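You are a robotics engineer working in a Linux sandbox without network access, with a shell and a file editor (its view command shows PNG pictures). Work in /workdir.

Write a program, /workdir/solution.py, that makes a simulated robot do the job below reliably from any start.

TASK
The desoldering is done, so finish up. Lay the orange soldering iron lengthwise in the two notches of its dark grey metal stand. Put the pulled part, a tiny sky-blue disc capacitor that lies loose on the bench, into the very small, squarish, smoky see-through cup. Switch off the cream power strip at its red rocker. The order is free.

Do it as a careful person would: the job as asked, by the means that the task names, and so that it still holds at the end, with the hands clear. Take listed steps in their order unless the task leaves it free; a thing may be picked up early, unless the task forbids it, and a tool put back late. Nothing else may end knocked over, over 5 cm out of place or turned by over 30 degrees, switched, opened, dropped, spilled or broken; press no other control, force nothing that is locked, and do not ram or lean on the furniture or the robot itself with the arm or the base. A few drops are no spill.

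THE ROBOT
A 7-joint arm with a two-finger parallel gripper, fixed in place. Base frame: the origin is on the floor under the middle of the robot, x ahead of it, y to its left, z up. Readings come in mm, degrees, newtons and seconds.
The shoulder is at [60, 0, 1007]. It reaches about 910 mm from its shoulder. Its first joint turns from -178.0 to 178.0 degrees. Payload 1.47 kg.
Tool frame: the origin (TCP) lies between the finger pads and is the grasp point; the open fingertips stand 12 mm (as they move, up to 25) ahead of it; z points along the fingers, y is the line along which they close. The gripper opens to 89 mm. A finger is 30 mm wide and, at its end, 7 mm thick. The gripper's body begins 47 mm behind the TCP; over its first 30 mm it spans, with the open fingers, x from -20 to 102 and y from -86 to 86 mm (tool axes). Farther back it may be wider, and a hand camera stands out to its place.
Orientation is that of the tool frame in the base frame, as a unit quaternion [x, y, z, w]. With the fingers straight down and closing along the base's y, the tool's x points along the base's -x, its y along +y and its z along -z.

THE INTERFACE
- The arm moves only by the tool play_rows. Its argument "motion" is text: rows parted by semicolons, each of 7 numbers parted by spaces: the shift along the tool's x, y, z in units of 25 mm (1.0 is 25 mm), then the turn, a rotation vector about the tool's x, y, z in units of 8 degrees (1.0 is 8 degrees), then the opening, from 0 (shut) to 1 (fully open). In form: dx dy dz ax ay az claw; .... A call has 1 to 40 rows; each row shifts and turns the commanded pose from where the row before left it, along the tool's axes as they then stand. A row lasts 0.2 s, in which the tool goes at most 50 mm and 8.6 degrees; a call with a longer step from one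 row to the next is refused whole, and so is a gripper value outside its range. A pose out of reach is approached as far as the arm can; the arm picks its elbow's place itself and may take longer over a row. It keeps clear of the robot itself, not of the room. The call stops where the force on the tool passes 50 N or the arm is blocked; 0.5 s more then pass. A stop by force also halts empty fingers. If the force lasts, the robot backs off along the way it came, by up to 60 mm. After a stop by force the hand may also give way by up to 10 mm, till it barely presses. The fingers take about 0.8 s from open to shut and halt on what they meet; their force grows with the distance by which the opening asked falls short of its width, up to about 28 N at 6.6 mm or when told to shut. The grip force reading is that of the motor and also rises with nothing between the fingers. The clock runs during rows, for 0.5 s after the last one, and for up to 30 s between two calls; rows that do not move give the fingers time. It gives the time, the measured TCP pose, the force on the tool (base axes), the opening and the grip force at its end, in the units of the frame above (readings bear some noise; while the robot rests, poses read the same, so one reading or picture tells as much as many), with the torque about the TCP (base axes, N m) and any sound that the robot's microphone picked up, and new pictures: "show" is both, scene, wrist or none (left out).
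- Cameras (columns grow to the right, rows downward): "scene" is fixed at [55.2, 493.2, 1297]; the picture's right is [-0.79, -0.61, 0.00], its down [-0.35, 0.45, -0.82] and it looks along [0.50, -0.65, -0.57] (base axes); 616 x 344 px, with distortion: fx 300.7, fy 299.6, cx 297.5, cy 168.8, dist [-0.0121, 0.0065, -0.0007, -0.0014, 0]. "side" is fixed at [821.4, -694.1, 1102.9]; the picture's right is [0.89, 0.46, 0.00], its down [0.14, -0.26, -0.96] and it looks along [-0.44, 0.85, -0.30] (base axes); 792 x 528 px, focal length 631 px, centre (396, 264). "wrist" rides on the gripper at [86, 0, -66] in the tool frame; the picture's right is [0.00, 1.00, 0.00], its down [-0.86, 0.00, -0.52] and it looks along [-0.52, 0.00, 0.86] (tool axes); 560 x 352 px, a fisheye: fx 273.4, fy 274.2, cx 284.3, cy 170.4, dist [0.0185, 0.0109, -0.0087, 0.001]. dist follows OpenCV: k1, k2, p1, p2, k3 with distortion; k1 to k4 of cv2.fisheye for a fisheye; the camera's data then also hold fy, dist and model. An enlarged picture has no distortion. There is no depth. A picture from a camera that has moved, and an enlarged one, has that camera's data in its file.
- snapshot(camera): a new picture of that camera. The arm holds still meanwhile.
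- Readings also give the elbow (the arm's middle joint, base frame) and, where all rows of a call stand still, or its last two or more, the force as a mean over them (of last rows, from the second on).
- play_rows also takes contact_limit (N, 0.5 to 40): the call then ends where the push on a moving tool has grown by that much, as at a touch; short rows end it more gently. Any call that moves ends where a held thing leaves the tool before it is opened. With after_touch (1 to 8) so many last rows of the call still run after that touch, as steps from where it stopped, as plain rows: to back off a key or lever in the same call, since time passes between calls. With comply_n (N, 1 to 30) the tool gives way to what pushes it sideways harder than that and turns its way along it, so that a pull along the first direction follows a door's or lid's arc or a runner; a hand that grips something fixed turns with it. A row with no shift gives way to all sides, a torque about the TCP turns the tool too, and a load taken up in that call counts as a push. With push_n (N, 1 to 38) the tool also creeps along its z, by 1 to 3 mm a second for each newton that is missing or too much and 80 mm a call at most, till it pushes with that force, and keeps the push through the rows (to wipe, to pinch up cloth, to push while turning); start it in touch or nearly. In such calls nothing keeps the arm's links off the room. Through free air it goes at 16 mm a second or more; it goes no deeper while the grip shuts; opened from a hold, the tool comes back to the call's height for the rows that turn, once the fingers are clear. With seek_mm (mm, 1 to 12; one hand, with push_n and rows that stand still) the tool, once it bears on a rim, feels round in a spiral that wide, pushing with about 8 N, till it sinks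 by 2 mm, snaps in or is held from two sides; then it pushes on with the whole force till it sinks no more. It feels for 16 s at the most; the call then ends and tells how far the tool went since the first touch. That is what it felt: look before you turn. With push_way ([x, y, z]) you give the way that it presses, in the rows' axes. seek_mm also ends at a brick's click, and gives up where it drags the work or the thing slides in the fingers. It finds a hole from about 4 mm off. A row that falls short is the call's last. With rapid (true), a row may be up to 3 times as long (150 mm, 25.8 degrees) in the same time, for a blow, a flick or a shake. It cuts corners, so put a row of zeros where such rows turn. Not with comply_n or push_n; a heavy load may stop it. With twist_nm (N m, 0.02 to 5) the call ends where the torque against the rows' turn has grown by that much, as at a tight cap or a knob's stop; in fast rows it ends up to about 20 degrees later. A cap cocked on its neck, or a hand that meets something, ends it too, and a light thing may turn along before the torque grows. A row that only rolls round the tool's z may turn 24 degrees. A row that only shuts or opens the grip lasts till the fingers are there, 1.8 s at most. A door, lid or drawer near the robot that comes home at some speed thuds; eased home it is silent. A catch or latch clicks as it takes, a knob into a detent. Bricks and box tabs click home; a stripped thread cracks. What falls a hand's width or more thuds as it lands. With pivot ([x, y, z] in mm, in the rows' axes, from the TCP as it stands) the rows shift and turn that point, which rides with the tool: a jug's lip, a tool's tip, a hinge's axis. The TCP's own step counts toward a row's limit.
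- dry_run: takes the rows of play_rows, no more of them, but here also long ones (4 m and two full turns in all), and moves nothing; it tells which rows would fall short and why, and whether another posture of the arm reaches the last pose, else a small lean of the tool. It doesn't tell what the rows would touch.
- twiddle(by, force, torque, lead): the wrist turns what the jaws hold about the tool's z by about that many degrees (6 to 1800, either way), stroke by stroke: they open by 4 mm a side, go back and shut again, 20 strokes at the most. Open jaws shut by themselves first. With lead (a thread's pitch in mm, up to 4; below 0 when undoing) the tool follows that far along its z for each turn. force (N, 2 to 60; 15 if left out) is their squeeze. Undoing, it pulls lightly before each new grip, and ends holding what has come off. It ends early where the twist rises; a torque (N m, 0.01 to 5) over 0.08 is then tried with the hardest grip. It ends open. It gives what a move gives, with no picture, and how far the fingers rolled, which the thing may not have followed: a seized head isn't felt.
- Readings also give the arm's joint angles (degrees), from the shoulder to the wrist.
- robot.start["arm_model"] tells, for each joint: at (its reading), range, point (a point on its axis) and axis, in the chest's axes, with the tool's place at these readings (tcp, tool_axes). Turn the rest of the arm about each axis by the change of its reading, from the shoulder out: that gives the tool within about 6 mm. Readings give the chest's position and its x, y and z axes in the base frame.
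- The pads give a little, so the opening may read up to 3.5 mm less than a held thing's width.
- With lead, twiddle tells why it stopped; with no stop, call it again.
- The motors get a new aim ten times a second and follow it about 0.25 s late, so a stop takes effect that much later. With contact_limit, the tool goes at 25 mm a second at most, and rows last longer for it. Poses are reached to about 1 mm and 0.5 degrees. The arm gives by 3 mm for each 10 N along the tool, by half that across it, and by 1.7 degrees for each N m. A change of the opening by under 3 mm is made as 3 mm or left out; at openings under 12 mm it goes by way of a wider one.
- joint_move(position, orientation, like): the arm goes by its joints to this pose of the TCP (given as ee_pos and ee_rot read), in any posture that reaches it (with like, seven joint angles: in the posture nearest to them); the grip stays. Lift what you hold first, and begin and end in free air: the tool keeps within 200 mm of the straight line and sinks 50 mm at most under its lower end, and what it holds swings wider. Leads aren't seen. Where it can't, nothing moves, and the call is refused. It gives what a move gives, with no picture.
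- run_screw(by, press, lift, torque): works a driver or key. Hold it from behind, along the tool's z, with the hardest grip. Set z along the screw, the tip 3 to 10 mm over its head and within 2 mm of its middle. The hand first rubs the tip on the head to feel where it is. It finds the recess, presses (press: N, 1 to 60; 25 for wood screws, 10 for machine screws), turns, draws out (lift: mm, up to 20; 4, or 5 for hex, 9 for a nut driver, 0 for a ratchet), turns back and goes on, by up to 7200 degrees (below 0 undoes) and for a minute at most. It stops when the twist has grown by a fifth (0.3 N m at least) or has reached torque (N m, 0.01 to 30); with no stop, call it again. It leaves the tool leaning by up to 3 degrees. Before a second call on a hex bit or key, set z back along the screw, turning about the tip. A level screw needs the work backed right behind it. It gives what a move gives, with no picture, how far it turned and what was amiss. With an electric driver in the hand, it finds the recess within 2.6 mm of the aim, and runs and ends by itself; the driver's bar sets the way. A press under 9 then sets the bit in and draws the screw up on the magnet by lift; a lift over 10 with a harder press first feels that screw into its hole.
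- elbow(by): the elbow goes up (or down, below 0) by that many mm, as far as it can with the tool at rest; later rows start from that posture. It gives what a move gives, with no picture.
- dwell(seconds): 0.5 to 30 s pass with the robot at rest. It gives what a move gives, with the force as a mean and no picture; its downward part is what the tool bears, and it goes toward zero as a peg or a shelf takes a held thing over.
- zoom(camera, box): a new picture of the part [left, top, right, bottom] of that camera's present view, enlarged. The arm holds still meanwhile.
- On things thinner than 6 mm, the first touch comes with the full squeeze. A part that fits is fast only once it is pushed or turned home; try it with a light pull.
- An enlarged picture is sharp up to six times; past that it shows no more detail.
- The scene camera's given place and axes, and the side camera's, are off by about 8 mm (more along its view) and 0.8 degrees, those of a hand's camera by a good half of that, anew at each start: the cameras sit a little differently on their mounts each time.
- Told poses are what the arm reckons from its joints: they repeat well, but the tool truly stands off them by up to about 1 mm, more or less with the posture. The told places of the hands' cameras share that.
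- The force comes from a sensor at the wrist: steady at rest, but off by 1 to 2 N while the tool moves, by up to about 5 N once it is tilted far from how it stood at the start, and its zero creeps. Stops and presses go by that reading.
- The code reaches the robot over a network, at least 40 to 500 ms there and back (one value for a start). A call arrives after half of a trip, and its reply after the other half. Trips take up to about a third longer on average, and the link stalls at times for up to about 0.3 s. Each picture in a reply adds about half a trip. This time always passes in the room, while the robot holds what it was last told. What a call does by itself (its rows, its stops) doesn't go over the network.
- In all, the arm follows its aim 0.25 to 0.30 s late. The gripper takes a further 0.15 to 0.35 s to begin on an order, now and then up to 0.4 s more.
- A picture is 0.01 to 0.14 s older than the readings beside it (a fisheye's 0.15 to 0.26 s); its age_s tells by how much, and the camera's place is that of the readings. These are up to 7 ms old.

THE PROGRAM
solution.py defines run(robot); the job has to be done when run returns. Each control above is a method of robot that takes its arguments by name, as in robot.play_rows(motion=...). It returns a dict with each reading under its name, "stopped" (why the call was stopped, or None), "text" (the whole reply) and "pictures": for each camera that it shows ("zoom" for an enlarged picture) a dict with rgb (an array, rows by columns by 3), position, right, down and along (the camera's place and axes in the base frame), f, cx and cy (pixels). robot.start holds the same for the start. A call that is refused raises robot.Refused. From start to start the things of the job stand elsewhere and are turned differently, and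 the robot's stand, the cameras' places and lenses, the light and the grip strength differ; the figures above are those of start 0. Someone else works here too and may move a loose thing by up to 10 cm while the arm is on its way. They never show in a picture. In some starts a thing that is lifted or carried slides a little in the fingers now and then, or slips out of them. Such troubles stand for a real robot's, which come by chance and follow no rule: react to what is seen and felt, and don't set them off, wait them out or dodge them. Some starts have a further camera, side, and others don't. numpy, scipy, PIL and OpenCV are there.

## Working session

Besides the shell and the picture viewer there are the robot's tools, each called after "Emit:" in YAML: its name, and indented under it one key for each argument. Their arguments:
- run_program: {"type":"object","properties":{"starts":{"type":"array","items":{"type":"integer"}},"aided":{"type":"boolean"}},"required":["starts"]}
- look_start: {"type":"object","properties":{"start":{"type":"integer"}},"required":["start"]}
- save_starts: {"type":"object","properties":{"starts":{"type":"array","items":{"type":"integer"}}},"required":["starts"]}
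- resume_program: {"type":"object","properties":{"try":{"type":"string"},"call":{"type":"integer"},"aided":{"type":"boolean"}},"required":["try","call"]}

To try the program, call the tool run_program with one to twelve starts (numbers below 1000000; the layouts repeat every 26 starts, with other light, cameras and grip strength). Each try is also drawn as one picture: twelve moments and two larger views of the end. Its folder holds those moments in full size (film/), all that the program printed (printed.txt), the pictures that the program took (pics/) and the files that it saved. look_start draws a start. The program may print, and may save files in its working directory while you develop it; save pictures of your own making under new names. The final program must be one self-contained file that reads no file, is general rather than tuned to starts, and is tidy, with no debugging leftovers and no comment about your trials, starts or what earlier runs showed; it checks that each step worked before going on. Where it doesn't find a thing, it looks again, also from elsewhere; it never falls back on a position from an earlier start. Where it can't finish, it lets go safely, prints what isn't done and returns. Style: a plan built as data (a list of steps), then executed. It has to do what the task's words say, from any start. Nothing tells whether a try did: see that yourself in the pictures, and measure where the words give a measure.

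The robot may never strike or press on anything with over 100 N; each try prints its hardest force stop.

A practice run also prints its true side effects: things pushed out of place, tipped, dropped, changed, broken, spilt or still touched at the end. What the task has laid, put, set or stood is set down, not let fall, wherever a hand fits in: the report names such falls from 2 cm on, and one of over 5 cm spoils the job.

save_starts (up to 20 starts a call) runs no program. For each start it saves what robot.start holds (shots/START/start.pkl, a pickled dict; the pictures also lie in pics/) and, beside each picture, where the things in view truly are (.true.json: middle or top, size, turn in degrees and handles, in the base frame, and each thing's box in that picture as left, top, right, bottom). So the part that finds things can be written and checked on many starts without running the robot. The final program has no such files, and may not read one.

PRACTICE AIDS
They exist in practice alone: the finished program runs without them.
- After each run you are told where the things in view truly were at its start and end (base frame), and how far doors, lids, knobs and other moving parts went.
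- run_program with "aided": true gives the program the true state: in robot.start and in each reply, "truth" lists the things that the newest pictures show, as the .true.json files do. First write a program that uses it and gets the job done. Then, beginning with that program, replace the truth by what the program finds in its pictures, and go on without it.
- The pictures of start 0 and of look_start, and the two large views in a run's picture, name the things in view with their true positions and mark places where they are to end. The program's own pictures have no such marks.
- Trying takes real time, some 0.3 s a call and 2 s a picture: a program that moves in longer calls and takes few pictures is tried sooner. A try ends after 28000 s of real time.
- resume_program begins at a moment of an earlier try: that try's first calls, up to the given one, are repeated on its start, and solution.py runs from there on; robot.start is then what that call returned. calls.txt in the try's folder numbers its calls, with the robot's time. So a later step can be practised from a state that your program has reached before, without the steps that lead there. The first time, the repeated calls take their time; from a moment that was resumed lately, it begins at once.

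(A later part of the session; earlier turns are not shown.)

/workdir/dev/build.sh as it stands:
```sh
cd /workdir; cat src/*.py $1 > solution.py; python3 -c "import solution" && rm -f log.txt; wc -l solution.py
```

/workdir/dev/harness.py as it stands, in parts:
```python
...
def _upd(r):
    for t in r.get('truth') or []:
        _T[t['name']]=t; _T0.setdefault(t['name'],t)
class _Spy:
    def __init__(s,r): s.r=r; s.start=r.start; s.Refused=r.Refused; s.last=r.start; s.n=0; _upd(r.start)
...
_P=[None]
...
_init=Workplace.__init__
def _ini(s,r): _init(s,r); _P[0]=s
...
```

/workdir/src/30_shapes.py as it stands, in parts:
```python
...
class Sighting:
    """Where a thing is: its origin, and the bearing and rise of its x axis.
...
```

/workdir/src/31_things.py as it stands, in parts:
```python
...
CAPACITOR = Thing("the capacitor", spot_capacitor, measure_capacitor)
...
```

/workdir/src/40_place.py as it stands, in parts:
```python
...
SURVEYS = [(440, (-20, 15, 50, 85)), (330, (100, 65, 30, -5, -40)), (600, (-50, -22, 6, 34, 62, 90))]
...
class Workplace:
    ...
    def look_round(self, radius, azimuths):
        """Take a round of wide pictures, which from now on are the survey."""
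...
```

```bash
cd /workdir; cat src/30_shapes.py src/31_things.py
```

```text
# ----------------------------------------------------- fitting known shapes

@dataclass
class Sighting:
    """Where a thing is: its origin, and the bearing and rise of its x axis.
    It is sure once close pictures have confirmed it."""
    pos: np.ndarray
    yaw: float = 0.0
    rise: float = 0.0
    score: float = 0.0
    sure: bool = False

    @property
    def rot(self):
        return Rotation.from_euler("yz", [-self.rise, self.yaw], degrees=True)

    def point(self, own):
        return self.pos + self.rot.apply(own)

    def own(self, point):
        return self.rot.inv().apply(point - self.pos)


def likeliest(sightings):
    return sorted(sightings, key=lambda sighting: -sighting.score)


class Shape:
    """A thing's edges, given as lines through corners and cut into short pieces."""

    def __init__(self, spacing, *lines):
        starts, ends = [], []
        for line in map(np.array, lines):
            for a, b in zip(line, line[1:]):
                if not np.allclose(a, b):
                    cuts = np.linspace(a, b, 1 + max(1, round(np.linalg.norm(b - a) / spacing)))
                    starts.extend(cuts[:-1])
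                    ends.extend(cuts[1:])
        self.points = (np.array(starts) + ends) / 2
        self.ways = normed(np.array(ends) - starts)
        self.reach = np.linalg.norm(self.points[:, :2], axis=1).max()


def ring(radius, x=0.0, z=0.0):
    return [[x, 0, z] + radius * unit(angle) for angle in range(0, 361, 15)]


def outline(length, width, corner=0.0, x=0.0, z=0.0):
    """The corners of a level rectangle with rounded corners."""
    line = []
    for quarter, signs in enumerate([(1, 1), (-1, 1), (-1, -1), (1, -1)]):
        centre = [x + signs[0] * (length / 2 - corner), signs[1] * (width / 2 - corner), z]
        line += [centre + corner * unit(90 * quarter + angle) for angle in (0, 30, 60, 90)]
    return line + line[:1]


def edge_field(rgb, sigma, faint):
    """The edges' direction as a doubled angle, fading out for those fainter than faint."""
    smooth = blurred(np.sqrt(rgb + 8), sigma)
    gx, gy = (cv2.Sobel(smooth, cv2.CV_32F, *order) * sigma / 8 for order in ((1, 0), (0, 1)))
    xx, xy, yy = (np.sum(a * b, -1) for a, b in ((gx, gx), (gx, gy), (gy, gy)))
    strength = np.sqrt(xx + yy) + 1e-6
    return np.dstack([yy - xx, -2 * xy]) / (strength * (strength + faint))[..., None]


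def doubled(ways):
    x, y = normed(ways[:, :2] + 1e-9).T
    return np.column_stack([x * x - y * y, 2 * x * y])


def sweep(shape, picture, places, yaws, faint, count=1):
    """The places and turns on a grid at which a flat shape matches a picture best."""
    cell = places[0, 1, 0] - places[0, 0, 0]
    edges = edge_field(picture.chart(places), 1.0, faint) * picture.shows_freely(places)[..., None]
    half = int(shape.reach / cell) + 2
    scores = []
    for yaw in yaws:
        turn = Rotation.from_euler("z", yaw, degrees=True)
        columns, rows = np.round(turn.apply(shape.points)[:, :2] / cell).astype(int).T + half
        kernel = np.zeros((2 * half + 1, 2 * half + 1, 2), np.float32)
        np.add.at(kernel, (rows, columns), doubled(turn.apply(shape.ways)) / len(rows))
        scores.append(sum(cv2.filter2D(edges[..., k], -1, kernel[..., k], borderType=cv2.BORDER_CONSTANT)
                          for k in (0, 1)))
    best, turns = np.max(scores, 0), np.argmax(scores, 0)
    found = []
    for _ in range(count):
        peak = np.unravel_index(best.argmax(), best.shape)
        found.append(Sighting(places[peak], float(yaws[turns[peak]]), score=float(best[peak])))
        cv2.circle(best, (int(peak[1]), int(peak[0])), half // 2, -1.0, -1)
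    return found


def support(shape, sighting, picture, edges):
    """How well a picture's edges follow a shape at this place, from -1 to 1."""
    points = sighting.point(shape.points)
    pixels = picture.project(points)
    ways = picture.project(points + sighting.rot.apply(shape.ways)) - pixels
    return float(np.mean(np.sum(sampled(edges, pixels) * doubled(ways), 1) * picture.shows(points)))


def fit(shape, picture, guess, blurs, faint):
    """Slide and turn a shape onto its edges in a picture, from coarse blurs to fine."""
    def moved(change):
        return Sighting(guess.pos + at_height(change, 0), guess.yaw + np.degrees(change[2] / shape.reach))

    for blur in blurs:
        edges = edge_field(picture.rgb, max(0.8, blur / picture.grain(guess.pos)), faint)
        simplex = np.vstack([np.zeros(3), np.eye(3) * blur * 1.5])
        result = minimize(lambda change: -support(shape, moved(change), picture, edges), simplex[0],
                          method="Nelder-Mead", options=dict(initial_simplex=simplex, xatol=blur / 15, fatol=1e-3))
        guess = replace(moved(result.x), score=-float(result.fun))
    return guess


def meeting_point(pictures, points):
    """The place nearest to the rays from each picture's camera through its point."""
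    rays = [normed(point - picture.eye) for picture, point in zip(pictures, points)]
    across = [np.eye(3) - np.outer(ray, ray) for ray in rays]
    return np.linalg.solve(sum(across), sum(a @ picture.eye for a, picture in zip(across, pictures)))


def triangulated(pictures, sightings, back, front):
    """A thing's true place and slope from how two points on its axis appear in the pictures."""
    a, b = (meeting_point(pictures, [s.point([x, 0, 0]) for s in sightings]) for x in (back, front))
    way = normed(b - a)
    return Sighting((a + b - way * (back + front)) / 2, bearing(way), float(np.degrees(np.arcsin(way[2]))))


def brush(picture, z, size):
    """A round kernel that is about size mm wide at the level z."""
    pixels = int(size / picture.grain(at_height(picture.eye, z))) | 1
    return cv2.getStructuringElement(cv2.MORPH_ELLIPSE, (pixels, pixels))


def patches(mask, picture, z, smallest):
    """The patches of a mask that cover at least so many mm² at the level z, each as
    the pixels of its hull and the middle, length and width of the box round it."""
    for contour in cv2.findContours(mask, cv2.RETR_EXTERNAL, cv2.CHAIN_APPROX_SIMPLE)[0]:
        hull = cv2.convexHull(contour)[:, 0]
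        middle, sides, angle = cv2.minAreaRect(picture.on_level(hull, z)[:, :2].astype(np.float32))
        box = Sighting(at_height(middle, z), angle + 90 * (sides[1] > sides[0]))
        width, length = np.sort(sides) + picture.grain(box.pos)
        if length * width >= smallest and cv2.contourArea(hull) > 0:
            yield hull, box, length, width


def colours(picture, sighting, points):
    """The picture's colours at points given in a thing's own frame."""
    return sampled(picture.rgb, picture.project(sighting.point(points)))


def redness(rgb):
    return (rgb[..., 0] - rgb[..., 1:].max(-1)) / (rgb[..., 0] + rgb[..., 1] + 20)


def blueness(rgb):
    return (rgb[..., 2] - rgb[..., 0]) / (rgb[..., 2] + rgb[..., 0] + 10)


def is_orange(rgb):
    return redness(rgb) > 0.25


@dataclass(frozen=True)
class Thing:
    """How to find a thing: spot(picture, bench) gives likely places in a wide picture,
    measure(workplace, guess) takes a closer look and gives the thing's place or None."""
    name: str
    spot: Callable
    measure: Callable


# ----------------------------------------------------------- the capacitor
# Its origin is the middle of its disc; x points along its leads.

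DISC_MIDDLE, CAPACITOR_MIDDLE = 2.0, 3.5
LEADS = Shape(0.5, *([(5.5, y, -0.8), (10.5, y, -0.8)] for y in (-3.1, -2.3, 2.3, 3.1)))


def blue_discs(picture, z, blue=0.33):
    """Blue spots of the disc's size; their score tells how round they are."""
    smooth = blurred(picture.rgb, 0.8)
    tinted = (blueness(smooth) > blue) & (smooth[..., 2] > 1.05 * smooth[..., 1])
    mask = cv2.morphologyEx(tinted.astype(np.uint8), cv2.MORPH_OPEN, brush(picture, z, 1.3))
    for hull, box, length, width in patches(mask, picture, z, 15):
        slack = 2 * picture.grain(box.pos)
        if 7 - slack < length < 12 + slack:
            moments = cv2.moments(hull)
            middle = np.array([moments["m10"], moments["m01"]]) / moments["m00"]
            yield Sighting(picture.on_level(middle, z), box.yaw, score=width / length)


def disc_near(picture, point, within):
    discs = [(apart(disc.pos, point), disc) for disc in blue_discs(picture, point[2])]
    return cheapest([(within, None)] + discs)


def spot_capacitor(picture, bench):
    """Small blue discs, best where they are round and lie by themselves."""
    for blue in (0.33, 0.2):
        for disc in blue_discs(picture, bench + DISC_MIDDLE, blue):
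            own, around = colours(picture, disc, ring(2.5)), colours(picture, disc, ring(14) + ring(20))
            busy = np.percentile(np.abs(np.log((around + 10) / (np.median(around, 0) + 10))).max(1), 80)
            crowded = min(busy, 0.6) + np.mean(blueness(around) > 0.3)
            yield replace(disc, score=0.3 * disc.score + np.mean(blueness(own)) - crowded)


def measure_capacitor(place, guess):
    """Place the disc from two sides, and find its leads. Near where it was last,
    it may also stand on edge or have its leads hidden."""
    pictures, discs = place.read_closely(lambda picture, _: disc_near(picture, guess.pos, 25),
                                         Sighting(guess.pos, azimuth(guess.pos)), 230, 35, views=2)
    if not discs:
        return None
    pos = meeting_point(pictures, [disc.pos for disc in discs])
    fields = [edge_field(picture.rgb, max(0.8, 0.25 / picture.grain(pos)), 0.1) for picture in pictures]
    capacitor = likeliest(
        Sighting(pos, yaw, score=np.mean([support(LEADS, Sighting(pos, yaw), *view) for view in zip(pictures, fields)]))
        for yaw in range(0, 360, 3))[0]
    last = place.known.get(CAPACITOR)
    if last and apart(last.pos, pos) < 250 and (capacitor.score < 0.15 or max(d.score for d in discs) < 0.72):
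        return Sighting(pos, discs[0].yaw)
    return capacitor if capacitor.score > 0.15 else None


# ----------------------------------------------------------------- the cup
# Its origin lies on the bench under its middle.

CUP_HEIGHT, CUP_INSIDE = 20.0, 13.5
CUP_RIM = Shape(1.5, outline(32.5, 32.5, corner=7, z=CUP_HEIGHT))
CUP_TINT = np.log([0.73, 0.70, 0.61])


def spot_cup(picture, bench):
    """Rounded squares of the cup's size, best where the ground shows through dimmed."""
    places = picture.footprint(bench + CUP_HEIGHT, 1.5)
    for found in sweep(CUP_RIM, picture, places, np.arange(0, 90, 10), 0.08, count=8):
        cup = replace(found, pos=at_height(found.pos, bench))
        inside = np.median(colours(picture, cup, ring(7, z=10) + ring(11, z=15)), 0)
        around = np.median(colours(picture, cup, ring(30)), 0)
        off_tint = np.linalg.norm(np.log((inside + 5) / (around + 5)) - CUP_TINT)
        yield replace(cup, score=found.score - 0.4 * min(off_tint, 0.5))


def read_cup(picture, guess):
    """Fit the rim; part of it may be hidden where the cup was surely seen before."""
    cup = fit(CUP_RIM, picture, guess, (1.5, 0.8, 0.45), 0.05)
    return cup if cup.score > (0.5 if guess.sure and apart(cup.pos, guess.pos) < 6 else 0.75) else None


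def measure_cup(place, guess):
    _, cups = place.read_closely(read_cup, guess, 240, 40, views=1)
    return cups[0] if cups else None


# -------------------------------------------------------------- the rocker
# Its origin is the middle of its face; x points from the O to the I. The
# strip is off when the face rises along x, that is when the O is down.

ROCKER_HEIGHT = 35.0
ROCKER_FACE = Shape(0.7, ring(3.55, x=-5), ring(2.05, x=-5), outline(7, 1.55, x=5.8),
                    outline(25.3, 14.4, corner=2, z=-1.5))


def spot_rocker(picture, bench):
    """Red patches of the rocker's size, best where cream lies all round them."""
    z = bench + ROCKER_HEIGHT
    red = redness(blurred(picture.rgb, 0.8)) > 0.2
    mask = cv2.morphologyEx(red.astype(np.uint8), cv2.MORPH_CLOSE, brush(picture, z, 8))
    for _, box, length, width in patches(mask, picture, z, 70):
        around = colours(picture, box, ring(19))
        cream = (around[:, 1] > 60) & (np.abs(redness(around)) < 0.15) & (around[:, 0] > around[:, 2])
        if length < 45:
            yield replace(box, score=cream.mean() - abs(length - 25) / 40 - abs(width - 15) / 40)


def read_rocker(picture, guess):
    """Fit the face with its O and I, unless glare washes it out."""
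    found = sweep(ROCKER_FACE, picture, grid(guess.pos, 30, 0.35), np.arange(0, 360, 5), 0.5)[0]
    face = fit(ROCKER_FACE, picture, found, (0.6, 0.3), 0.5)
    red = redness(colours(picture, face, list(product(range(-8, 9, 2), (-4.7, 4.7), [0])))) > 0.12
    return face if face.score > 0.35 and red.mean() > 0.4 else None


def measure_rocker(place, guess):
    pictures, faces = place.read_closely(read_rocker, guess, 220, 40, views=2)
    if not faces or abs(wrap(faces[0].yaw - faces[1].yaw)) > 20:
        return None
    rocker = replace(triangulated(pictures, faces, -6, 6), pos=(faces[0].pos + faces[1].pos) / 2)
    return rocker if abs(rocker.rise) > 4 else None


# --------------------------------------------------------------- the stand
# Its origin lies on the bench under its middle; x points to the narrow notch.

def notched_plate(x, floor, floor_width, horns):
    side = [(x, 28, 6), (x, 28, horns), (x, 25, horns), (x, floor_width / 2, floor)]
    return side + [(x, -y, z) for _, y, z in side[::-1]]


NOTCHES = [(-80, 33, 22, 58), (72, 43, 8, 67)]
STAND_BASE = Shape(4, outline(200, 70, z=6))
STAND_PLATES = Shape(3, *(notched_plate(x + face, *notch) for face in (-1.5, 1.5) for x, *notch in NOTCHES))
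IRON_IN_STAND = np.array([-12.0, 0.0, 48.0])


def spot_stand(picture, bench):
    """Rectangles of the size of the stand's base, best where they are plain inside."""
    places = picture.footprint(bench + 6, 3.0)
    for found in sweep(STAND_BASE, picture, places, np.arange(0, 180, 3), 0.1, count=3):
        inside = colours(picture, found, list(product(range(-45, 46, 9), range(-26, 27, 13), [0])))
        plain = inside[~is_orange(inside)]
        busy = np.std(np.log(plain + 10), 0).max() if len(plain) > 10 else 1.0
        yield Sighting(at_height(found.pos, bench), found.yaw, score=found.score - 0.5 * max(0, busy - 0.25))


def read_stand(picture, guess):
    """Fit the base, and tell its two ends apart by the notched plates."""
    starts = [replace(guess, pos=guess.point([x, 0, 0])) for x in (0, -16, 16)]
    base = likeliest(fit(STAND_BASE, picture, start, (3, 1.2, 0.6), 0.1) for start in starts)[0]
    if guess.sure and base.score > 0.55 and apart(base.pos, guess.pos) < 6:
        return base
    edges = edge_field(picture.rgb, 1.0, 0.1)
    ways = [replace(base, yaw=base.yaw + turn) for turn in (0, 180)]
    plates = [support(STAND_PLATES, way, picture, edges) for way in ways]
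    if base.score > 0.55 and max(plates) > max(0.2, min(plates) + 0.12):
        return ways[np.argmax(plates)]
    return None


def measure_stand(place, guess):
    _, stands = place.read_closely(read_stand, guess, 340, 150, views=1)
    return stands[0] if stands else None


# ---------------------------------------------------------------- the iron
# Its origin lies on its axis, halfway along its whole length; x points to the tip.

IRON_AXIS, IRON_RISE = 15.5, 2.5
HANDLE_BACK, HANDLE_FRONT = -104.5, 55.5
HANDLE_PROFILE = [(-104, 14), (-10, 14.5), (15, 12), (33, 17), (42, 13), (52, 20)]
HANDLE = Shape(2, *([(x, side * y, 0) for x, y in HANDLE_PROFILE] for side in (-1, 1)),
               [(-106, -12, 0), (-106, 12, 0)], [(58, -18, 0), (58, 18, 0)])


def spot_iron(picture, bench):
    """The orange shape that is most like the iron's handle."""
    orange = picture.repainted(np.dstack([is_orange(picture.rgb) * np.float32(200)] * 3))
    found = sweep(HANDLE, orange, picture.footprint(bench + IRON_AXIS, 3.0), np.arange(0, 360, 5), 2.0)
    return [iron for iron in found if iron.score > 0.15]


def orange_places(picture, z):
    return picture.on_level(np.argwhere(is_orange(picture.rgb))[:, ::-1], z)


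def read_iron(picture, guess):
    """Centre a guess on the orange pixels round it, with the wide flange ahead."""
    places = orange_places(picture, guess.pos[2])
    length, centre = HANDLE_FRONT - HANDLE_BACK, (HANDLE_FRONT + HANDLE_BACK) / 2
    handle = Sighting(guess.pos + centre * unit(guess.yaw), guess.yaw)
    for _ in range(4):
        own = handle.own(places).reshape(-1, 3)
        x, y, _ = own[(np.abs(own[:, 0]) < 0.65 * length) & (np.abs(own[:, 1]) < 26)].T
        if len(x) * picture.grain(handle.pos) ** 2 < 2000:
            return None
        slope, offset = np.polyfit(x, y, 1)
        ends = np.percentile(x, [0.3, 99.7])
        handle = Sighting(handle.point([ends.mean(), offset, 0]), handle.yaw + np.degrees(slope))
    whole = picture.shows(handle.point([[side * (np.ptp(ends) / 2 + 6), 0, 0] for side in (-1, 1)])).all()
    if not (whole and 0.8 < np.ptp(ends) / length < 1.35):
        return None
    back, front = (np.std(y[np.abs(x - end) < 9]) for end in ends)
    yaw = handle.yaw + 180 * (back > front)
    return Sighting(handle.pos - centre * unit(yaw), yaw)


def measure_iron(place, guess):
    """Place the handle from two sides, and once more at the height that this gives."""
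    pictures, _ = place.read_closely(read_iron, guess, 320, 155, views=2)
    for _ in range(2):
        seen = [read_iron(picture, guess) for picture in pictures]
        if not seen or not all(seen) or abs(wrap(seen[0].yaw - seen[1].yaw)) > 30:
            return None
        guess = triangulated(pictures, seen, -80, 30)
    return guess


CAPACITOR = Thing("the capacitor", spot_capacitor, measure_capacitor)
CUP = Thing("the cup", spot_cup, measure_cup)
ROCKER = Thing("the strip's rocker", spot_rocker, measure_rocker)
STAND = Thing("the iron's stand", spot_stand, measure_stand)
IRON = Thing("the iron", spot_iron, measure_iron)
```

```bash
cd /workdir; cat src/40_place.py src/60_plan.py
```

```text
# ----------------------------------------------------------- the workplace

# Rounds of pictures from high up: how far from the shoulder, and at which azimuths.
SURVEYS = [(440, (-20, 15, 50, 85)), (330, (100, 65, 30, -5, -40)), (600, (-50, -22, 6, 34, 62, 90))]
SURVEY_HEIGHT = SHOULDER[2] + 200

# The slants to look from, for one picture of a thing and for two.
SLANTS = {1: (0, 18, -18), 2: (18, -18, 0, 32)}

# Heights of the tool over the bench: to look from, and to travel at.
LOOK_HEIGHT, TRAVEL_HEIGHT = 115.0, 170.0


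class Workplace:
    """The arm, its camera, and what has been seen of the bench so far."""

    def __init__(self, robot):
        self.robot = robot
        self.arm = Arm(robot)
        self.mount = np.zeros(6)
        self.calibrated = False
        self.bench = None
        self.survey = []
        self.known = {}
        self.held = None
        self.grasp = None
        self.carry = None
        self.way_in = None
        self.snags = []
        self.times_laid = 0

    def go(self, pose):
        """Bring the hand to a pose well above the bench."""
        arm = self.arm
        roll = roll_between(arm.aim, pose, arm.joints[6])
        if apart(arm.aim.pos, pose.pos) < 170 and abs(roll) < 70 and abs(arm.joints[2]) < 25:
            arm.rise(min(pose.pos[2], self.bench + LOOK_HEIGHT))
            if arm.move(pose):
                return
        arm.travel(pose, self.bench + TRAVEL_HEIGHT)

    def zoom(self, point, reach):
        """An enlarged picture of what lies within reach of a point."""
        self.arm.pause()
        lens, pose = self.robot.start["pictures"]["wrist"], self.arm.pose
        local = (pose.rot * CAMERA_AXES).inv().apply(point - pose.point(CAMERA_IN_TOOL))
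        off_axis = np.arctan2(np.hypot(*local[:2]), local[2])
        size = np.array(lens["rgb"].shape[1::-1])
        half = np.clip(lens["f"] * np.arctan2(reach, np.linalg.norm(local)), 45, size.min() / 2)
        middle = [lens["cx"], lens["cy"]] + lens["f"] * off_axis * normed(local[:2] + 1e-9)
        middle = np.clip(middle, half, size - half)
        box = [int(value) for value in (*(middle - half), *(middle + half))]
        return Picture(self.robot.zoom(camera="wrist", box=box)["pictures"]["zoom"], self.mount)

    def look(self, point, distance, reach, **view):
        self.go(viewpoint(point, distance, lowest=self.bench + LOOK_HEIGHT, **view))
        return self.zoom(point, reach)

    def read_closely(self, read, guess, distance, reach, views):
        """So many close pictures of a thing, with what read finds in them. Glare or
        the cord may spoil a picture, and then one from another side takes its place."""
        pictures, sightings = [], []
        for slant in SLANTS[views]:
            picture = self.look(guess.pos, distance, reach, slant=slant * unit(guess.yaw + 90))
            sighting = read(picture, guess)
            if sighting:
                pictures.append(picture)
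                sightings.append(sighting)
            if len(pictures) == views:
                return pictures, sightings
        return [], []

    def look_round(self, radius, azimuths):
        """Take a round of wide pictures, which from now on are the survey."""
        self.survey = []
        for angle in azimuths:
            below = at_height(SHOULDER + radius * unit(angle), SURVEY_HEIGHT - 300)
            pose = viewpoint(below, 300)
            self.arm.travel(pose, min(pose.pos[2], SHOULDER[2] - 50))
            self.survey.append(self.zoom(below, 300))

    def spotted(self, thing, pictures, count):
        """The likeliest few places of a thing in some wide pictures."""
        pictures = [Picture(picture.data, self.mount) for picture in pictures]
        best = []
        for seen in likeliest(s for picture in pictures for s in thing.spot(picture, self.bench)):
            if apart(seen.pos, SHOULDER) < REACH and all(apart(seen.pos, other.pos) > 60 for other in best):
                best.append(seen)
        return best[:count]

    def guesses(self, thing):
        """Where to look for a thing: where it was last, round there, and where surveys suggest."""
        last = self.known.get(thing)
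        if last and last.sure:
            yield last
        if last:
            yield from self.spotted(thing, [self.look(last.pos, 350, 270)], 2)
        for survey in SURVEYS if last else [None] + SURVEYS:
            if survey:
                self.look_round(*survey)
            for rough in self.spotted(thing, self.survey, 3):
                yield from self.spotted(thing, [self.look(rough.pos, 350, 270)], 1)

    def locate(self, thing):
        """Find a thing afresh and measure its place."""
        for guess in self.guesses(thing):
            found = thing.measure(self, guess)
            if found:
                self.known[thing] = replace(found, sure=True)
                return self.known[thing]
        raise Setback(f"{thing.name} was not found")

    def crowding(self, pose, opening, obstacles):
        """How many points of obstacles, or of places that stopped the fingers before, lie under the open fingers."""
        points = np.vstack([obstacles, *self.snags])
        x, y, _ = np.abs(Pose(pose.pos, pose.heading).own(points)).T
        return int(np.sum((x < FINGER_HALF_WIDTH + 1) & (y < opening / 2 + FINGER_THICKNESS + 1)))

    def require_depth(self, z):
        """Remember the place if something has kept the fingers from coming down to z."""
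        pose, reach = self.arm.pose, self.arm.width / 2 + FINGER_THICKNESS
        if pose.pos[2] > z:
            across = np.linspace(-FINGER_HALF_WIDTH, FINGER_HALF_WIDTH, 10)
            self.snags.append(pose.point(list(product(across, np.linspace(-reach, reach, 12), [FINGERTIP]))))
            raise Setback("something is in the fingers' way")

    def take(self, thing, narrowest, widest):
        """Shut the fingers on a thing."""
        self.arm.grip(0)
        self.held, self.grasp = thing, self.arm.aim
        require(narrowest < self.arm.width < widest, f"the fingers did not shut on {thing.name}")

    def holding(self):
        return self.held is not None and self.arm.width > (15 if self.held is IRON else 2.5)

    def release(self):
        """Open the fingers a little at a time, and draw the hand out upward."""
        width = self.arm.width
        for wider in (3, 6, 9, 12, 22) if self.held is IRON else (13,):
            self.arm.grip(width + wider)
        self.known[self.held] = Sighting(at_height(self.arm.pose.pos, self.bench))
        self.held = None
        self.withdraw()

    def withdraw(self):
        self.arm.rise(self.arm.aim.pos[2] + 30, 10)
        self.arm.rise(self.bench + LOOK_HEIGHT + 20)
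        self.arm.grip(FULL_OPENING)

    def let_go_safely(self):
        """After a setback: put back what is still held, and get the hand clear."""
        arm = self.arm
        arm.grip(arm.claw * FULL_OPENING)
        if self.holding():
            if apart(arm.aim.pos, self.grasp.pos) > 5:
                arm.rise(self.bench + TRAVEL_HEIGHT - 30, 12)
                arm.move(self.grasp.lifted_to(arm.aim.pos[2]), 14, 3)
            arm.move(arm.aim.lifted_to(self.bench + FINGERTIP), 3, contact_limit=3)
        if self.held:
            self.release()
        elif self.bench is not None:
            self.withdraw()


# ---------------------------------------------------------------- the plan

@dataclass
class Task:
    """A goal, the check that it is reached, and the steps that lead to it."""
    goal: str
    reached: Callable
    steps: list
    attempts: int


SURVEY = Task("survey the bench", bench_is_known, [survey_bench], 2)
CALIBRATE = Task("calibrate the hand camera", camera_is_calibrated, [find_capacitor, calibrate_on_capacitor], 3)
STOW_CAPACITOR = Task("put the capacitor into the cup", capacitor_is_in_cup,
                      [find_capacitor, plan_pinch, reach_over_capacitor, pick_up_capacitor,
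                       carry_capacitor_to_cup, centre_capacitor_over_cup, let_capacitor_into_cup], 12)
SWITCH_OFF = Task("switch off the power strip", strip_is_off, [touch_rocker, press_rocker], 4)
REST_IRON = Task("lay the iron in its stand", iron_is_in_stand,
                 [plan_carry, reach_over_iron, pick_up_iron, carry_iron_to_stand,
                  lower_iron_into_notches, let_go_of_iron], 12)

# A task that is already reached is only checked, so the last three entries
# make sure that nothing was undone while the iron and its cord were moved.
PLAN = [SURVEY, CALIBRATE, STOW_CAPACITOR, SWITCH_OFF, REST_IRON, STOW_CAPACITOR, SWITCH_OFF, REST_IRON]


def carry_out(task, place):
    """Run a task's steps until its check passes; False if its attempts run out."""
    for attempts_left in range(task.attempts, -1, -1):
        try:
            if task.reached(place):
                return True
            for step in task.steps if attempts_left else []:
                step(place)
        except (Setback, place.robot.Refused) as setback:
            print(f"Setback while trying to {task.goal}: {setback}")
            place.let_go_safely()
    return False


def run(robot):
    place = Workplace(robot)
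    failed = []
    for task in PLAN:
        if task not in failed and (SURVEY in failed or not carry_out(task, place)):
            failed.append(task)
    for task in failed:
        print(f"Not done: {task.goal}.")
    if not failed:
        print("The capacitor is in the cup, the strip is off and the iron lies in its stand.")
```

```bash
cd /workdir; cat src/50_steps.py; cat dev/harness.py; cat dev/sum.sh
```

```text
# -------------------------------------------------- steps: getting to know

# Views of the capacitor that pin down the camera's mount.
CALIBRATION_VIEWS = [dict(distance=240, turn=0), dict(distance=240, turn=120, aside=130),
                     dict(distance=240, turn=150), dict(distance=450, turn=90),
                     dict(distance=450, turn=-90), dict(distance=240, turn=-150),
                     dict(distance=240, turn=-120, aside=-130)]
CALIBRATION_SLANTS = [(28, 90), (28, -90)]


def bench_is_known(place):
    return place.bench is not None


def survey_bench(place):
    place.look_round(*SURVEYS[0])
    place.bench = bench_level(place.survey)


def camera_is_calibrated(place):
    return place.calibrated


def find_capacitor(place):
    place.locate(CAPACITOR)


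def calibrate_on_capacitor(place):
    capacitor = place.known[CAPACITOR]
    views = CALIBRATION_VIEWS + [dict(distance=230, slant=slant * unit(azimuth(capacitor.pos) + side), turn=side)
                                 for slant, side in CALIBRATION_SLANTS]
    pictures, pixels = [], []
    for view in views:
        picture = place.look(capacitor.pos, reach=35, **view)
        disc = disc_near(picture, capacitor.pos, 25)
        if disc:
            pictures.append(picture)
            pixels.append(picture.project(disc.pos))
    require(len(pictures) >= len(views) - 2, "the capacitor was lost from view")
    mount, pos, misses = calibrate(pictures, pixels, capacitor.pos)
    require(misses.max() < 3, "the views of the capacitor disagree")
    place.mount, place.bench, place.calibrated = mount, pos[2] - DISC_MIDDLE, True
    place.known[CAPACITOR] = replace(capacitor, pos=pos)


# ---------------------------------------------------- steps: the capacitor

CAPACITOR_OPENING = 29.0
CAPACITOR_CARRY = 42.0


def capacitor_is_in_cup(place):
    cup, capacitor = place.locate(CUP), place.known.get(CAPACITOR)
    if not capacitor or apart(capacitor.pos, cup.pos) > 60:
        return False
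    _, discs = place.read_closely(lambda picture, _: disc_near(picture, cup.pos + 5 * UP, CUP_INSIDE),
                                  cup, 240, 40, views=1)
    return bool(discs)


def clutter_round(place, capacitor):
    """Points of the bench near the capacitor that show the edges of larger things."""
    places = grid(capacitor.pos, 45, 1.0)
    edges = edge_field(place.look(capacitor.pos, 240, 55).chart(places), 1.0, 0.3)
    _, labels, stats, _ = cv2.connectedComponentsWithStats((np.linalg.norm(edges, axis=2) > 0.6).astype(np.uint8))
    points = places[(labels > 0) & (stats[labels, cv2.CC_STAT_AREA] > 120)]
    return points[[apart(point, capacitor.point([2, 0, 0])) > 11 for point in points]]


def plan_pinch(place):
    """Choose a pinch across the leads that is clear of other things. Where
    one lies close, the fingers come down beside the disc and slide over it."""
    capacitor, cup = place.known[CAPACITOR], place.known[CUP]
    require(apart(capacitor.pos, cup.pos) > CUP_INSIDE, "the capacitor seems to be in the cup already")
    rim = cup.point(CUP_RIM.points)
    obstacles = np.vstack([clutter_round(place, capacitor)] + [rim] * 10)
    options = []
    for turn, side in product(range(0, 360, 15), (0, -1, 1)):
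        way_in, pinch = (pose_with([side * x, 0, FINGERTIP - DISC_MIDDLE], capacitor.pos, capacitor.yaw + turn)
                         for x in (20, 9))
        crowding = [place.crowding(pose, CAPACITOR_OPENING, obstacles) for pose in (way_in, pinch)]
        awkward = 10 * strain(pinch) + abs(posture(pinch)[0][6]) / 20 + abs(wrap(2 * turn)) / 2 + 40 * abs(side)
        options.append((2 * crowding[0] + 0.4 * crowding[1] + awkward, (way_in, pinch)))
    place.way_in, place.grasp = cheapest(options)


def reach_over_capacitor(place):
    capacitor = place.known[CAPACITOR]
    place.go(place.way_in.shifted(100 * UP))
    place.arm.claw = CAPACITOR_OPENING / FULL_OPENING
    place.arm.glide(place.way_in.shifted(55 * UP))
    require(disc_near(place.zoom(capacitor.pos, 35), capacitor.pos, 4), "the capacitor is not where it was")


def pick_up_capacitor(place):
    """Feel for the bench with the fingertips, and pinch the disc just above it."""
    arm, way_in = place.arm, place.way_in
    arm.glide(way_in.shifted(45 * UP), 15)
    if arm.move(way_in.shifted(7 * UP), 4, contact_limit=4):
        arm.move(way_in.shifted(-8 * UP), 0.8, contact_limit=2.5)
    place.require_depth(way_in.pos[2] + 3.5)
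    arm.move(place.grasp.lifted_to(arm.aim.pos[2] + 0.6), 1.5, contact_limit=4)
    place.take(CAPACITOR, 2.5, 18)
    arm.glide(arm.aim.lifted_to(max(place.bench + FINGERTIP + CAPACITOR_CARRY, arm.aim.pos[2] + 15)), 12)
    require(place.holding(), "the capacitor slipped out")


def carry_capacitor_to_cup(place):
    """Carry it low, and stop where the camera sees whether the cup is still there."""
    arm = place.arm
    for _ in range(3):
        cup = place.known[CUP]
        poses = [pose_with([22, 0, FINGERTIP], cup.pos + CAPACITOR_CARRY * UP, arm.aim.heading + turn)
                 for turn in range(-180, 180, 10)]
        hover = cheapest([(10 * strain(pose) + abs(wrap(pose.heading - arm.aim.heading)), pose) for pose in poses])
        arm.glide(hover.lifted_to(max(hover.pos[2], arm.aim.pos[2])), 20)
        arm.glide(hover, 15)
        seen = read_cup(place.zoom(cup.pos + CUP_HEIGHT * UP, 40), cup)
        if seen and apart(seen.pos, cup.pos) < 4:
            return
        if apart(place.locate(CUP).pos, cup.pos) < 3:
            place.go(hover.shifted(60 * UP))
            return
    raise Setback("the cup does not stay in its place")


def centre_capacitor_over_cup(place):
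    """See where the disc sits between the fingers, and bring the middle of disc and leads over the cup."""
    arm, capacitor, grasp = place.arm, place.known[CAPACITOR], place.grasp
    expected = arm.pose.point([grasp.own(capacitor.pos)[0], 0, FINGERTIP - 1])
    disc = disc_near(place.zoom(expected, 25), expected, 8)
    require(place.holding(), "the capacitor slipped out")
    leads = grasp.rot.inv().apply(unit(capacitor.yaw))[0] * CAPACITOR_MIDDLE * (capacitor.score > 0)
    middle = [arm.pose.own(disc.pos if disc else expected)[0] + leads, 0, FINGERTIP]
    arm.glide(pose_with(middle, place.known[CUP].pos + (CUP_HEIGHT + 12) * UP, arm.aim.heading), 10)


def let_capacitor_into_cup(place):
    """The fingers do not fit into the cup, so they open just over its rim."""
    arm = place.arm
    arm.move(arm.aim.lifted_to(place.bench + CUP_HEIGHT + FINGERTIP + 2), 2, contact_limit=2.5)
    require(place.holding(), "the capacitor slipped out")
    place.release()


# ------------------------------------------------------- steps: the switch

PRESS_POINT, PRESS_LEAN, PRESS_FORCE = np.array([-10.5, 0.0, 0.0]), 20.0, 43.0


def strip_is_off(place):
    return place.locate(ROCKER).rise > 0


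def touch_rocker(place):
    """Set an edge of the shut fingertips on the rocker's O end."""
    arm, rocker = place.arm, place.known[ROCKER]
    poses = [pose_with([side * FINGER_HALF_WIDTH, 0, FINGERTIP], rocker.point(PRESS_POINT),
                       rocker.yaw + 90 - 90 * side, PRESS_LEAN * unit(rocker.yaw)) for side in (-1, 1)]
    touch = cheapest([(strain(poses[0]), poses[0]), (strain(poses[1]) + 5, poses[1])])
    place.go(touch.shifted(80 * UP))
    arm.grip(0)
    arm.glide(touch.shifted(30 * UP), 20)
    arm.settle(touch.shifted(30 * UP))
    require(arm.move(arm.aim.shifted(-20 * UP), 4, contact_limit=5), "something lies over the rocker")
    require(not arm.move(arm.aim.shifted(-20 * UP), 1, contact_limit=3), "the fingers missed the rocker")


def press_rocker(place):
    """Push until it clicks, steering against the fingertip's creep toward the pivot."""
    arm, inward = place.arm, unit(place.known[ROCKER].yaw)
    start = arm.pose.pos
    for _ in range(12):
        if "click" in arm.reply["text"] or np.linalg.norm(arm.force) > PRESS_FORCE or arm.pose.pos[2] < start[2] - 9:
            break
        creep = (arm.pose.pos - start) @ inward
        arm.move(arm.aim.shifted(-3.5 * UP - inward * (1.2 + np.clip(creep, -1.2, 2))), 2)
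    place.withdraw()


# --------------------------------------------------------- steps: the iron

IRON_OPENING = 55.0
GRIP_PLACES = (-20.0, -40.0, -4.0)
GRIP_DEPTH = 13.5
CARRY_HEIGHT, CARRY_ARCH = 115.0, 110.0
CORD_END = -150.0
CORD_FROM_ROCKER = np.array([40.0, 80.0, 0.0])


@dataclass
class Carry:
    """A way to bring the iron to its stand. facing is 1 when the camera is over
    the cord's end of the iron and -1 when it is over the flange."""
    grasp: Pose
    facing: int
    lean: float
    path: list


def iron_is_in_stand(place):
    """True when the iron lies along the stand in both notches; a first lay has to be well centred."""
    stand, iron = place.locate(STAND), place.locate(IRON)
    along = stand.own(iron.pos)[0] - IRON_IN_STAND[0]
    at_notches = np.array([stand.own(iron.point([x - IRON_IN_STAND[0] - along, 0, 0])) for x, *_ in NOTCHES])
    off = np.abs(at_notches - IRON_IN_STAND)[:, 1:].max(0)
    return (abs(wrap(iron.yaw - stand.yaw)) < 10 and off[0] < 7 and off[1] < 11
            and abs(along) < (5.5 if place.times_laid < 3 else 16))


def over_stand(stand, iron_ahead, facing, lean, z):
    """The pose that holds the iron, whose origin lies iron_ahead of the fingers, over its seat."""
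    pos = stand.point(IRON_IN_STAND - [iron_ahead, 0, 0])
    return Pose(at_height(pos, z), stand.yaw + 90 - 90 * facing, lean * unit(stand.yaw))


def arched_path(start, end, roll, cord_end, anchor, pull, rows):
    """Poses that take the cord's end up, in toward where the cord comes from, and
    over, while the hand turns by roll. That keeps the slack from sweeping the bench."""
    a, b = (at_height(Pose(pose.pos, pose.heading).point(cord_end) - anchor, 0) for pose in (start, end))
    near, far = np.linalg.norm(a), np.linalg.norm(b)
    size = min(1.0, abs(roll) / 140)
    path = []
    for time in np.arange(1, rows + 1) / rows:
        share, arch = np.clip((time - 0.2 * size) / (1 - 0.4 * size), 0, 1), size * min(1, 4 * time, 4 * (1 - time))
        radius = near + (far - near) * share
        radius += (pull * min(near, far) - radius) * arch
        point = anchor + radius * unit(bearing(a) + wrap(bearing(b) - bearing(a)) * share)
        z = start.pos[2] + (end.pos[2] - start.pos[2]) * share + arch * CARRY_ARCH
        pose = pose_with(cord_end, at_height(point, z), start.heading + roll * share)
        pose.lean = start.lean + (end.lean - start.lean) * share
        path.append(pose.lifted_to(np.clip(ceiling(pose), z - arch * CARRY_ARCH, z)))
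    return path


def winding(angles):
    """How far from zero a run of angles gets, counted on past half a turn."""
    return float(np.abs(np.unwrap(angles, period=360)).max())


def plan_carry(place):
    """Choose the grasp and the way to the stand that are easiest on the arm and the cord."""
    iron, stand = place.known[IRON], place.known[STAND]
    rocker = place.known.get(ROCKER)
    anchor = rocker.point(CORD_FROM_ROCKER) if rocker else iron.point([2 * CORD_END, 0, 0])
    plates = stand.point(STAND_PLATES.points)
    grip = cheapest([(place.crowding(Pose(iron.point([x, 0, 0]), iron.yaw), IRON_OPENING, plates) + rank, x)
                     for rank, x in enumerate(GRIP_PLACES)])
    pitch = np.clip(iron.rise - IRON_RISE, -20, 20) if abs(iron.rise - IRON_RISE) > 4 else 0.0
    height = max(place.bench + CARRY_HEIGHT, iron.pos[2] + GRIP_DEPTH + 55)
    beside = 85 * unit(stand.yaw + 90) * np.sign(stand.own(anchor)[1])
    short = wrap(stand.yaw - iron.yaw)
    options = []
    for facing, outward, roll, pull in product((1, -1), (0, 8, 16), (short, short - 360 * np.sign(short)),
                                               (0.65, 0.8, 1.0)):
        lean = outward * unit(azimuth(iron.pos))
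        grasp = pose_with([0, 0, GRIP_DEPTH], iron.point([grip, 0, 0]), iron.yaw + 90 - 90 * facing,
                          lean + pitch * unit(iron.yaw))
        lean_along = lean @ unit(iron.yaw)
        end = over_stand(stand, -grip, facing, lean_along, place.bench + CARRY_HEIGHT + 25)
        cord_end = np.array([-facing * (CORD_END - grip), 0, 0])
        route = (grasp.lifted_to(height), end.shifted(beside), roll, cord_end, anchor, pull)
        poses = [grasp] + arched_path(*route, 24) + [end]
        cords = [pose.point(cord_end) - anchor for pose in poses]
        kink = winding([wrap(pose.heading + 90 - 90 * facing - bearing(cord)) for pose, cord in zip(poses, cords)])
        last_joint = winding([posture(pose)[0][6] for pose in poses])
        cost = (100 * pull + max(np.hypot(*cord[:2]) for cord in cords) + 300 * (kink > 180) + 5 * outward
                + 0.3 * last_joint + 1000 * (last_joint > 180) + 10 * max(strain(pose, 180) for pose in poses))
        length = sum(np.linalg.norm(a.pos - b.pos) for a, b in zip(poses[1:-2], poses[2:-1]))
        options.append((cost, (grasp, facing, lean_along, route, int(max(length / 11, abs(roll) / 1.85)) + 2)))
    grasp, facing, lean_along, route, rows = cheapest(options)
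    place.carry = Carry(grasp, facing, lean_along, arched_path(*route, rows))


def reach_over_iron(place):
    iron, grasp = place.known[IRON], place.carry.grasp
    place.arm.travel(grasp.shifted(115 * UP), place.bench + TRAVEL_HEIGHT)
    seen = read_iron(place.zoom(iron.pos, 300), iron)
    require(seen and np.all(np.abs(iron.own(seen.pos)[:2]) < [15, 5]), "the iron is not where it was")


def pick_up_iron(place):
    arm, carry = place.arm, place.carry
    arm.claw = (IRON_OPENING if len(place.snags) < 2 else IRON_OPENING - 12) / FULL_OPENING
    arm.glide(carry.grasp.shifted(65 * UP), 12)
    arm.move(carry.grasp, 5, contact_limit=8)
    place.require_depth(carry.grasp.pos[2] + 8)
    place.take(IRON, 20, 37)
    arm.glide(carry.grasp.lifted_to(carry.path[0].pos[2]), 12)
    require(place.holding(), "the iron slipped out")


def carry_iron_to_stand(place):
    """Stop beside the stand, and see where it is now."""
    arm = place.arm
    require(arm.follow(place.carry.path), arm.stopped or "the arm fell short of a pose")
    picture = place.zoom(place.known[STAND].pos, 300)
    guesses = [place.known[STAND]] + likeliest(spot_stand(picture, place.bench))
    stand = next(filter(None, (read_stand(picture, guess) for guess in guesses)), None)
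    require(stand and abs(wrap(stand.yaw - guesses[0].yaw)) < 45, "the stand is not where it was")
    if apart(stand.pos, guesses[0].pos) > 4 or abs(wrap(stand.yaw - guesses[0].yaw)) > 2:
        place.known[STAND] = stand


def iron_ahead(place):
    """How far the held iron's origin lies ahead of the fingers, from the handle's end under the camera."""
    pose, facing = place.arm.pose, place.carry.facing
    picture = place.zoom(pose.point([40, 0, GRIP_DEPTH]), 300)
    rays = pose.rot.inv().apply(picture.rays(np.argwhere(is_orange(picture.rgb))[:, ::-1])).reshape(-1, 3)
    eye = pose.own(picture.eye)
    x, y, _ = (eye + rays * (GRIP_DEPTH - eye[2]) / rays[:, 2:]).T
    x = x[(np.abs(y) < 16) & (x > 0)]
    require(place.holding() and len(x) > 2000, "the iron slipped out")
    end = np.percentile(x, 99.9)
    return -end - HANDLE_BACK if facing > 0 else end - HANDLE_FRONT


def lower_iron_into_notches(place):
    arm, carry, stand = place.arm, place.carry, place.known[STAND]
    ahead = place.known[IRON].own(carry.grasp.point([0, 0, GRIP_DEPTH]))[0] * -1
    arm.glide(over_stand(stand, ahead, carry.facing, carry.lean, place.bench + CARRY_HEIGHT), 10, 3)
    ahead = iron_ahead(place)
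    require(-15 < ahead < 52, "the iron sits badly in the fingers")
    seated = place.bench + IRON_IN_STAND[2] + GRIP_DEPTH
    above = over_stand(stand, ahead, carry.facing, carry.lean, seated + 34)
    arm.glide(above, 8, 3)
    arm.settle(above)
    for _ in range(4):
        before = arm.pose.pos[2]
        touched = not arm.move(arm.aim.lifted_to(seated - 14), 1.5, contact_limit=3)
        require(place.holding(), "the iron slipped out")
        require(touched, "the iron did not meet the notches")
        if arm.pose.pos[2] < seated + 5 or arm.pose.pos[2] > before - 2:
            return
    raise Setback("the iron did not come to rest")


def let_go_of_iron(place):
    place.release()
    place.times_laid += 1



# ===== development harness
import pickle,builtins,traceback,time as _time
_OUT=open('log.txt','w'); _LOG=[]; _T={}; _T0={}; _STEP=['']
np.set_printoptions(precision=1,suppress=True,linewidth=220)
def log(*a): builtins.print(*a,file=_OUT,flush=True)
def print(*a): log('PRINT',*a); builtins.print(str(a[0])[:150])
def _upd(r):
    for t in r.get('truth') or []:
        _T[t['name']]=t; _T0.setdefault(t['name'],t)
class _Spy:
    def __init__(s,r): s.r=r; s.start=r.start; s.Refused=r.Refused; s.last=r.start; s.n=0; _upd(r.start)
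    def __getattr__(s,name):
        def call(**k):
            s.n+=1
            try: r=getattr(s.r,name)(**k)
            except s.r.Refused as e: log('  REFUSED',name,str(e)[:150]); raise
            _upd(r)
            if name=='zoom':
                c=dict(r['pictures']['zoom']); c.update(tag=_STEP[0],tcp=np.array(s.last['ee_pos']),quat=s.last['ee_rot'],truth=r.get('truth'),width=s.last['grip_width'],mount=_P[0].mount,bench=_P[0].bench)
                c['png']=cv2.imencode('.png',c.pop('rgb'))[1]; _LOG.append(c); log('  pic',len(_LOG)-1)
            elif name=='dwell': s.last=r
            else:
                s.last=r
                extra=[l[:90] for l in r['text'].split('\n') if not l.startswith(('time_s','ee_','force:','torque','grip_w','grasp_f','joint','elbow','chest','mean f','truth'))]
                log(' ',s.n,name[:5],k.get('motion','').count(';')+1,r['time_s'],r['ee_pos'],'F',r['force'],'w',r['grip_width'],'J',np.round(r['joint angles']).astype(int).tolist(),extra or '')
            return r
        return call
_P=[None]
def _true(thing):
    t=_T.get({CAPACITOR:'sky blue disc capacitor',CUP:'small clear cup',ROCKER:'red strip switch',STAND:'soldering iron rest',IRON:'orange soldering iron'}[thing])
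    if not t: return None
    c=np.array(t['centre'],float)
    if thing is CAPACITOR: return Sighting(c+3.5*unit(t['yaw']),t['yaw']+180)
    if thing is CUP: return Sighting(c-10*UP,t['yaw'])
    if thing is STAND: return Sighting(at_height(c,720),t['yaw']+90)
    if thing is IRON: return Sighting(c,t['yaw']+180)
    return Sighting(np.array(t['handles'][0],float),bearing(np.cross(t['axis'],UP)),-t['now'])
_locate=Workplace.locate
def _loc(s,thing):
    n=len(_LOG); f=_locate(s,thing); t=_true(thing)
    log('LOCATED',thing.name,f.pos,'yaw %.1f rise %.1f score %.2f'%(f.yaw,f.rise,f.score),'pics',len(_LOG)-n,*(('ERR',t.own(f.pos),'%.1f'%wrap(f.yaw-t.yaw),t.rise) if t else ()))
    return f
Workplace.locate=_loc
_init=Workplace.__init__
def _ini(s,r): _init(s,r); _P[0]=s
Workplace.__init__=_ini
_cal=calibrate
def calibrate(*a):
    r=_cal(*a); log('CAL',r[0].round(2).tolist(),r[1],r[2]); return r
_ia=iron_ahead
def iron_ahead(place):
    a=_ia(place); t=_true(IRON); log('AHEAD %.1f'%a,-t.own(place.arm.pose.pos) if t else ''); return a
def _wrapf(f):
    def g(place):
        _STEP[0]=f.__name__; log('STEP',f.__name__); r=f(place)
        if r is not None: log('CHECK',f.__name__,r)
        if f.__name__=='plan_pinch': c=place.known[CAPACITOR]; log('PINCH twist %.0f'%wrap(place.grasp.heading-c.yaw),place.grasp.own(c.pos))
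        if f.__name__=='plan_carry': c=place.carry; log('CARRY',c.facing,c.grasp,len(c.path),'roll %.0f'%(c.path[-1].heading-c.grasp.heading),'top %.0f'%max(p.pos[2] for p in c.path))
        return r
    return g
for _t in {id(t):t for t in PLAN}.values(): _t.reached=_wrapf(_t.reached); _t.steps=[_wrapf(f) for f in _t.steps]
_run=run
def run(robot):
    spy=_Spy(robot); t0=_time.process_time()
    try:
        _run(spy)
        if _T and 'red strip switch' in _T:
            p=_P[0]; _STEP[0]='overview'; t=_true(ROCKER); p.look(t.point([60,80,0]),330,270); p.look(at_height((t.pos+_true(STAND).pos)/2,720),490,400)
    except Exception as e:
        log(traceback.format_exc()); builtins.print('EXC',repr(e))
    pickle.dump(_LOG,open('log.pkl','wb'))
    if _T:
        out=[]
        for n,t in _T.items():
            if n in ('sky blue disc capacitor','orange soldering iron') or 'cord' in n or 'centre' not in t: continue
            d=np.linalg.norm(np.array(t['centre'])-_T0[n]['centre']); r=abs(wrap(t.get('yaw',0)-_T0[n].get('yaw',0)))
            if d>5 or r>5: out.append((n.split()[-1],round(d),round(r)))
        S,I=_true(STAND),_true(IRON)
        log('SHIFTS',out,'cap',np.array(_T['sky blue disc capacitor']['centre'])-_T['small clear cup']['centre'],'iron',S.own(I.pos)-IRON_IN_STAND,wrap(I.yaw-S.yaw),'tilt',_T['orange soldering iron']['tilt'],'cuptilt',_T['small clear cup'].get('tilt'),'sw',_T['red strip switch']['now'],'pics',len(_LOG),'calls',spy.n,'t',spy.last['time_s'],'cpu %.0f'%(_time.process_time()-t0))
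for d in "$@"; do echo "== $d"; grep -E "Setback|Not done|SHIFTS|Error|REFUSED" $d/log.txt | cut -c1-230; done
```

Emit:
resume_program:
  try: "021_start14"
  call: 114
  aided: true

```text
start 14: the program ran to its end; ended at 193 s after 3 calls; force stops 0; side effects: none; picture: runs/022_start14/film.png
truly, at the start (base frame, mm): orange soldering iron middle [561.0, 364.0, 736.0], turned -90.0 degrees; iron rest top [378.0, 257.0, 752.0], turned -28.0 degrees; sky blue disc capacitor middle [621.0, -3.0, 722.0], turned -90.0 degrees; small clear cup middle [374.0, 50.0, 730.0], turned 70.0 degrees; red strip switch middle [729.0, 166.0, 751.0], turned to 12.0 degrees (shut -12.0, open 12.0); small flux brush middle [608.0, -137.0, 724.0], turned -88.0 degrees; flux tin lid middle [661.0, -137.0, 739.0], turned -90.0 degrees; tin of flux paste middle [661.0, -137.0, 730.0], turned -90.0 degrees; block battery middle [702.0, -247.0, 744.0], turned -80.0 degrees; blue solder sucker middle [627.0, -290.0, 730.0], turned -90.0 degrees; reel of solder wire middle [787.0, -195.0, 737.0], turned -90.0 degrees; black remote control middle [629.0, 218.0, 729.0], turned -8.0 degrees; black iron plug middle [735.0, 208.0, 743.0], turned -90.0 degrees
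truly, at the end (base frame, mm): orange soldering iron middle [561.0, 364.0, 736.0], turned -90.0 degrees; iron rest top [378.0, 257.0, 752.0], turned -28.0 degrees; sky blue disc capacitor middle [600.0, -95.0, 727.0], turned 137.0 degrees; small clear cup middle [374.0, 50.0, 730.0], turned 70.0 degrees; red strip switch middle [729.0, 166.0, 751.0], turned to 12.0 degrees (shut -12.0, open 12.0); small flux brush middle [608.0, -137.0, 724.0], turned -88.0 degrees; flux tin lid middle [661.0, -137.0, 739.0], turned -90.0 degrees; tin of flux paste middle [661.0, -137.0, 730.0], turned -90.0 degrees
truly, parts that move: red strip switch turns from -12 (shut) to 12 (open) degrees: 12 at the start, 12 to 12 on the way, 12 at the end; multimeter dial turns from 0 (shut) to 180 (open) degrees: 0 at the start, 0 to 0 on the way, 0 at the end; solder sucker plunger slides from 0 (shut) to 36 (open) mm: -0 at the start, -0 to -0 on the way, -0 at the end
EXC KeyError('wrist')
```

```bash
cd /workdir; python3 - <<'E'
f='dev/harness.py'; s=open(f).read()
a="def __init__(s,r): s.r=r; s.start=r.start; s.Refused=r.Refused; s.last=r.start; s.n=0; _upd(r.start)"
b="""def __init__(s,r):
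        s.r=r; s.start=dict(r.start); s.Refused=r.Refused; s.last=r.start; s.n=0; _upd(r.start); s.resumed=False
        if 'wrist' not in (s.start.get('pictures') or {}):
            q=r.snapshot(camera='wrist'); s.start['pictures']=q['pictures']; s.resumed=True; _upd(q)"""
assert a in s; s=s.replace(a,b)
a="def _ini(s,r): _init(s,r); _P[0]=s"
b="""def _ini(s,r):
    _init(s,r); _P[0]=s
    if r.resumed and RESUME: s.bench=720.0; s.calibrated=True; s.known[CAPACITOR]=Sighting(np.array(RESUME,float)); s.look_round(*SURVEYS[0])
RESUME=[600,-60,720]"""
assert a in s; s=s.replace(a,b)
open(f,'w').write(s)
E
sh dev/build.sh dev/harness.py; grep -E "^CAL" runs/021_start14/log.txt
```

```text
1437 solution.py
CAL [2.47, -0.01, -2.17, 0.25, -0.14, -0.17] [621.3  -5.7 721.7] [0.1 0.4 0.3 0.3 0.3 0.4 0.3 0.5 0.2]
```

```bash
cd /workdir; sed -i 's/s.bench=720.0; s.calibrated=True;/s.bench=719.7; s.mount=np.array([2.47, -0.01, -2.17, 0.25, -0.14, -0.17]); s.calibrated=True;/' dev/harness.py; sh dev/build.sh dev/harness.py
```

```text
1437 solution.py
```

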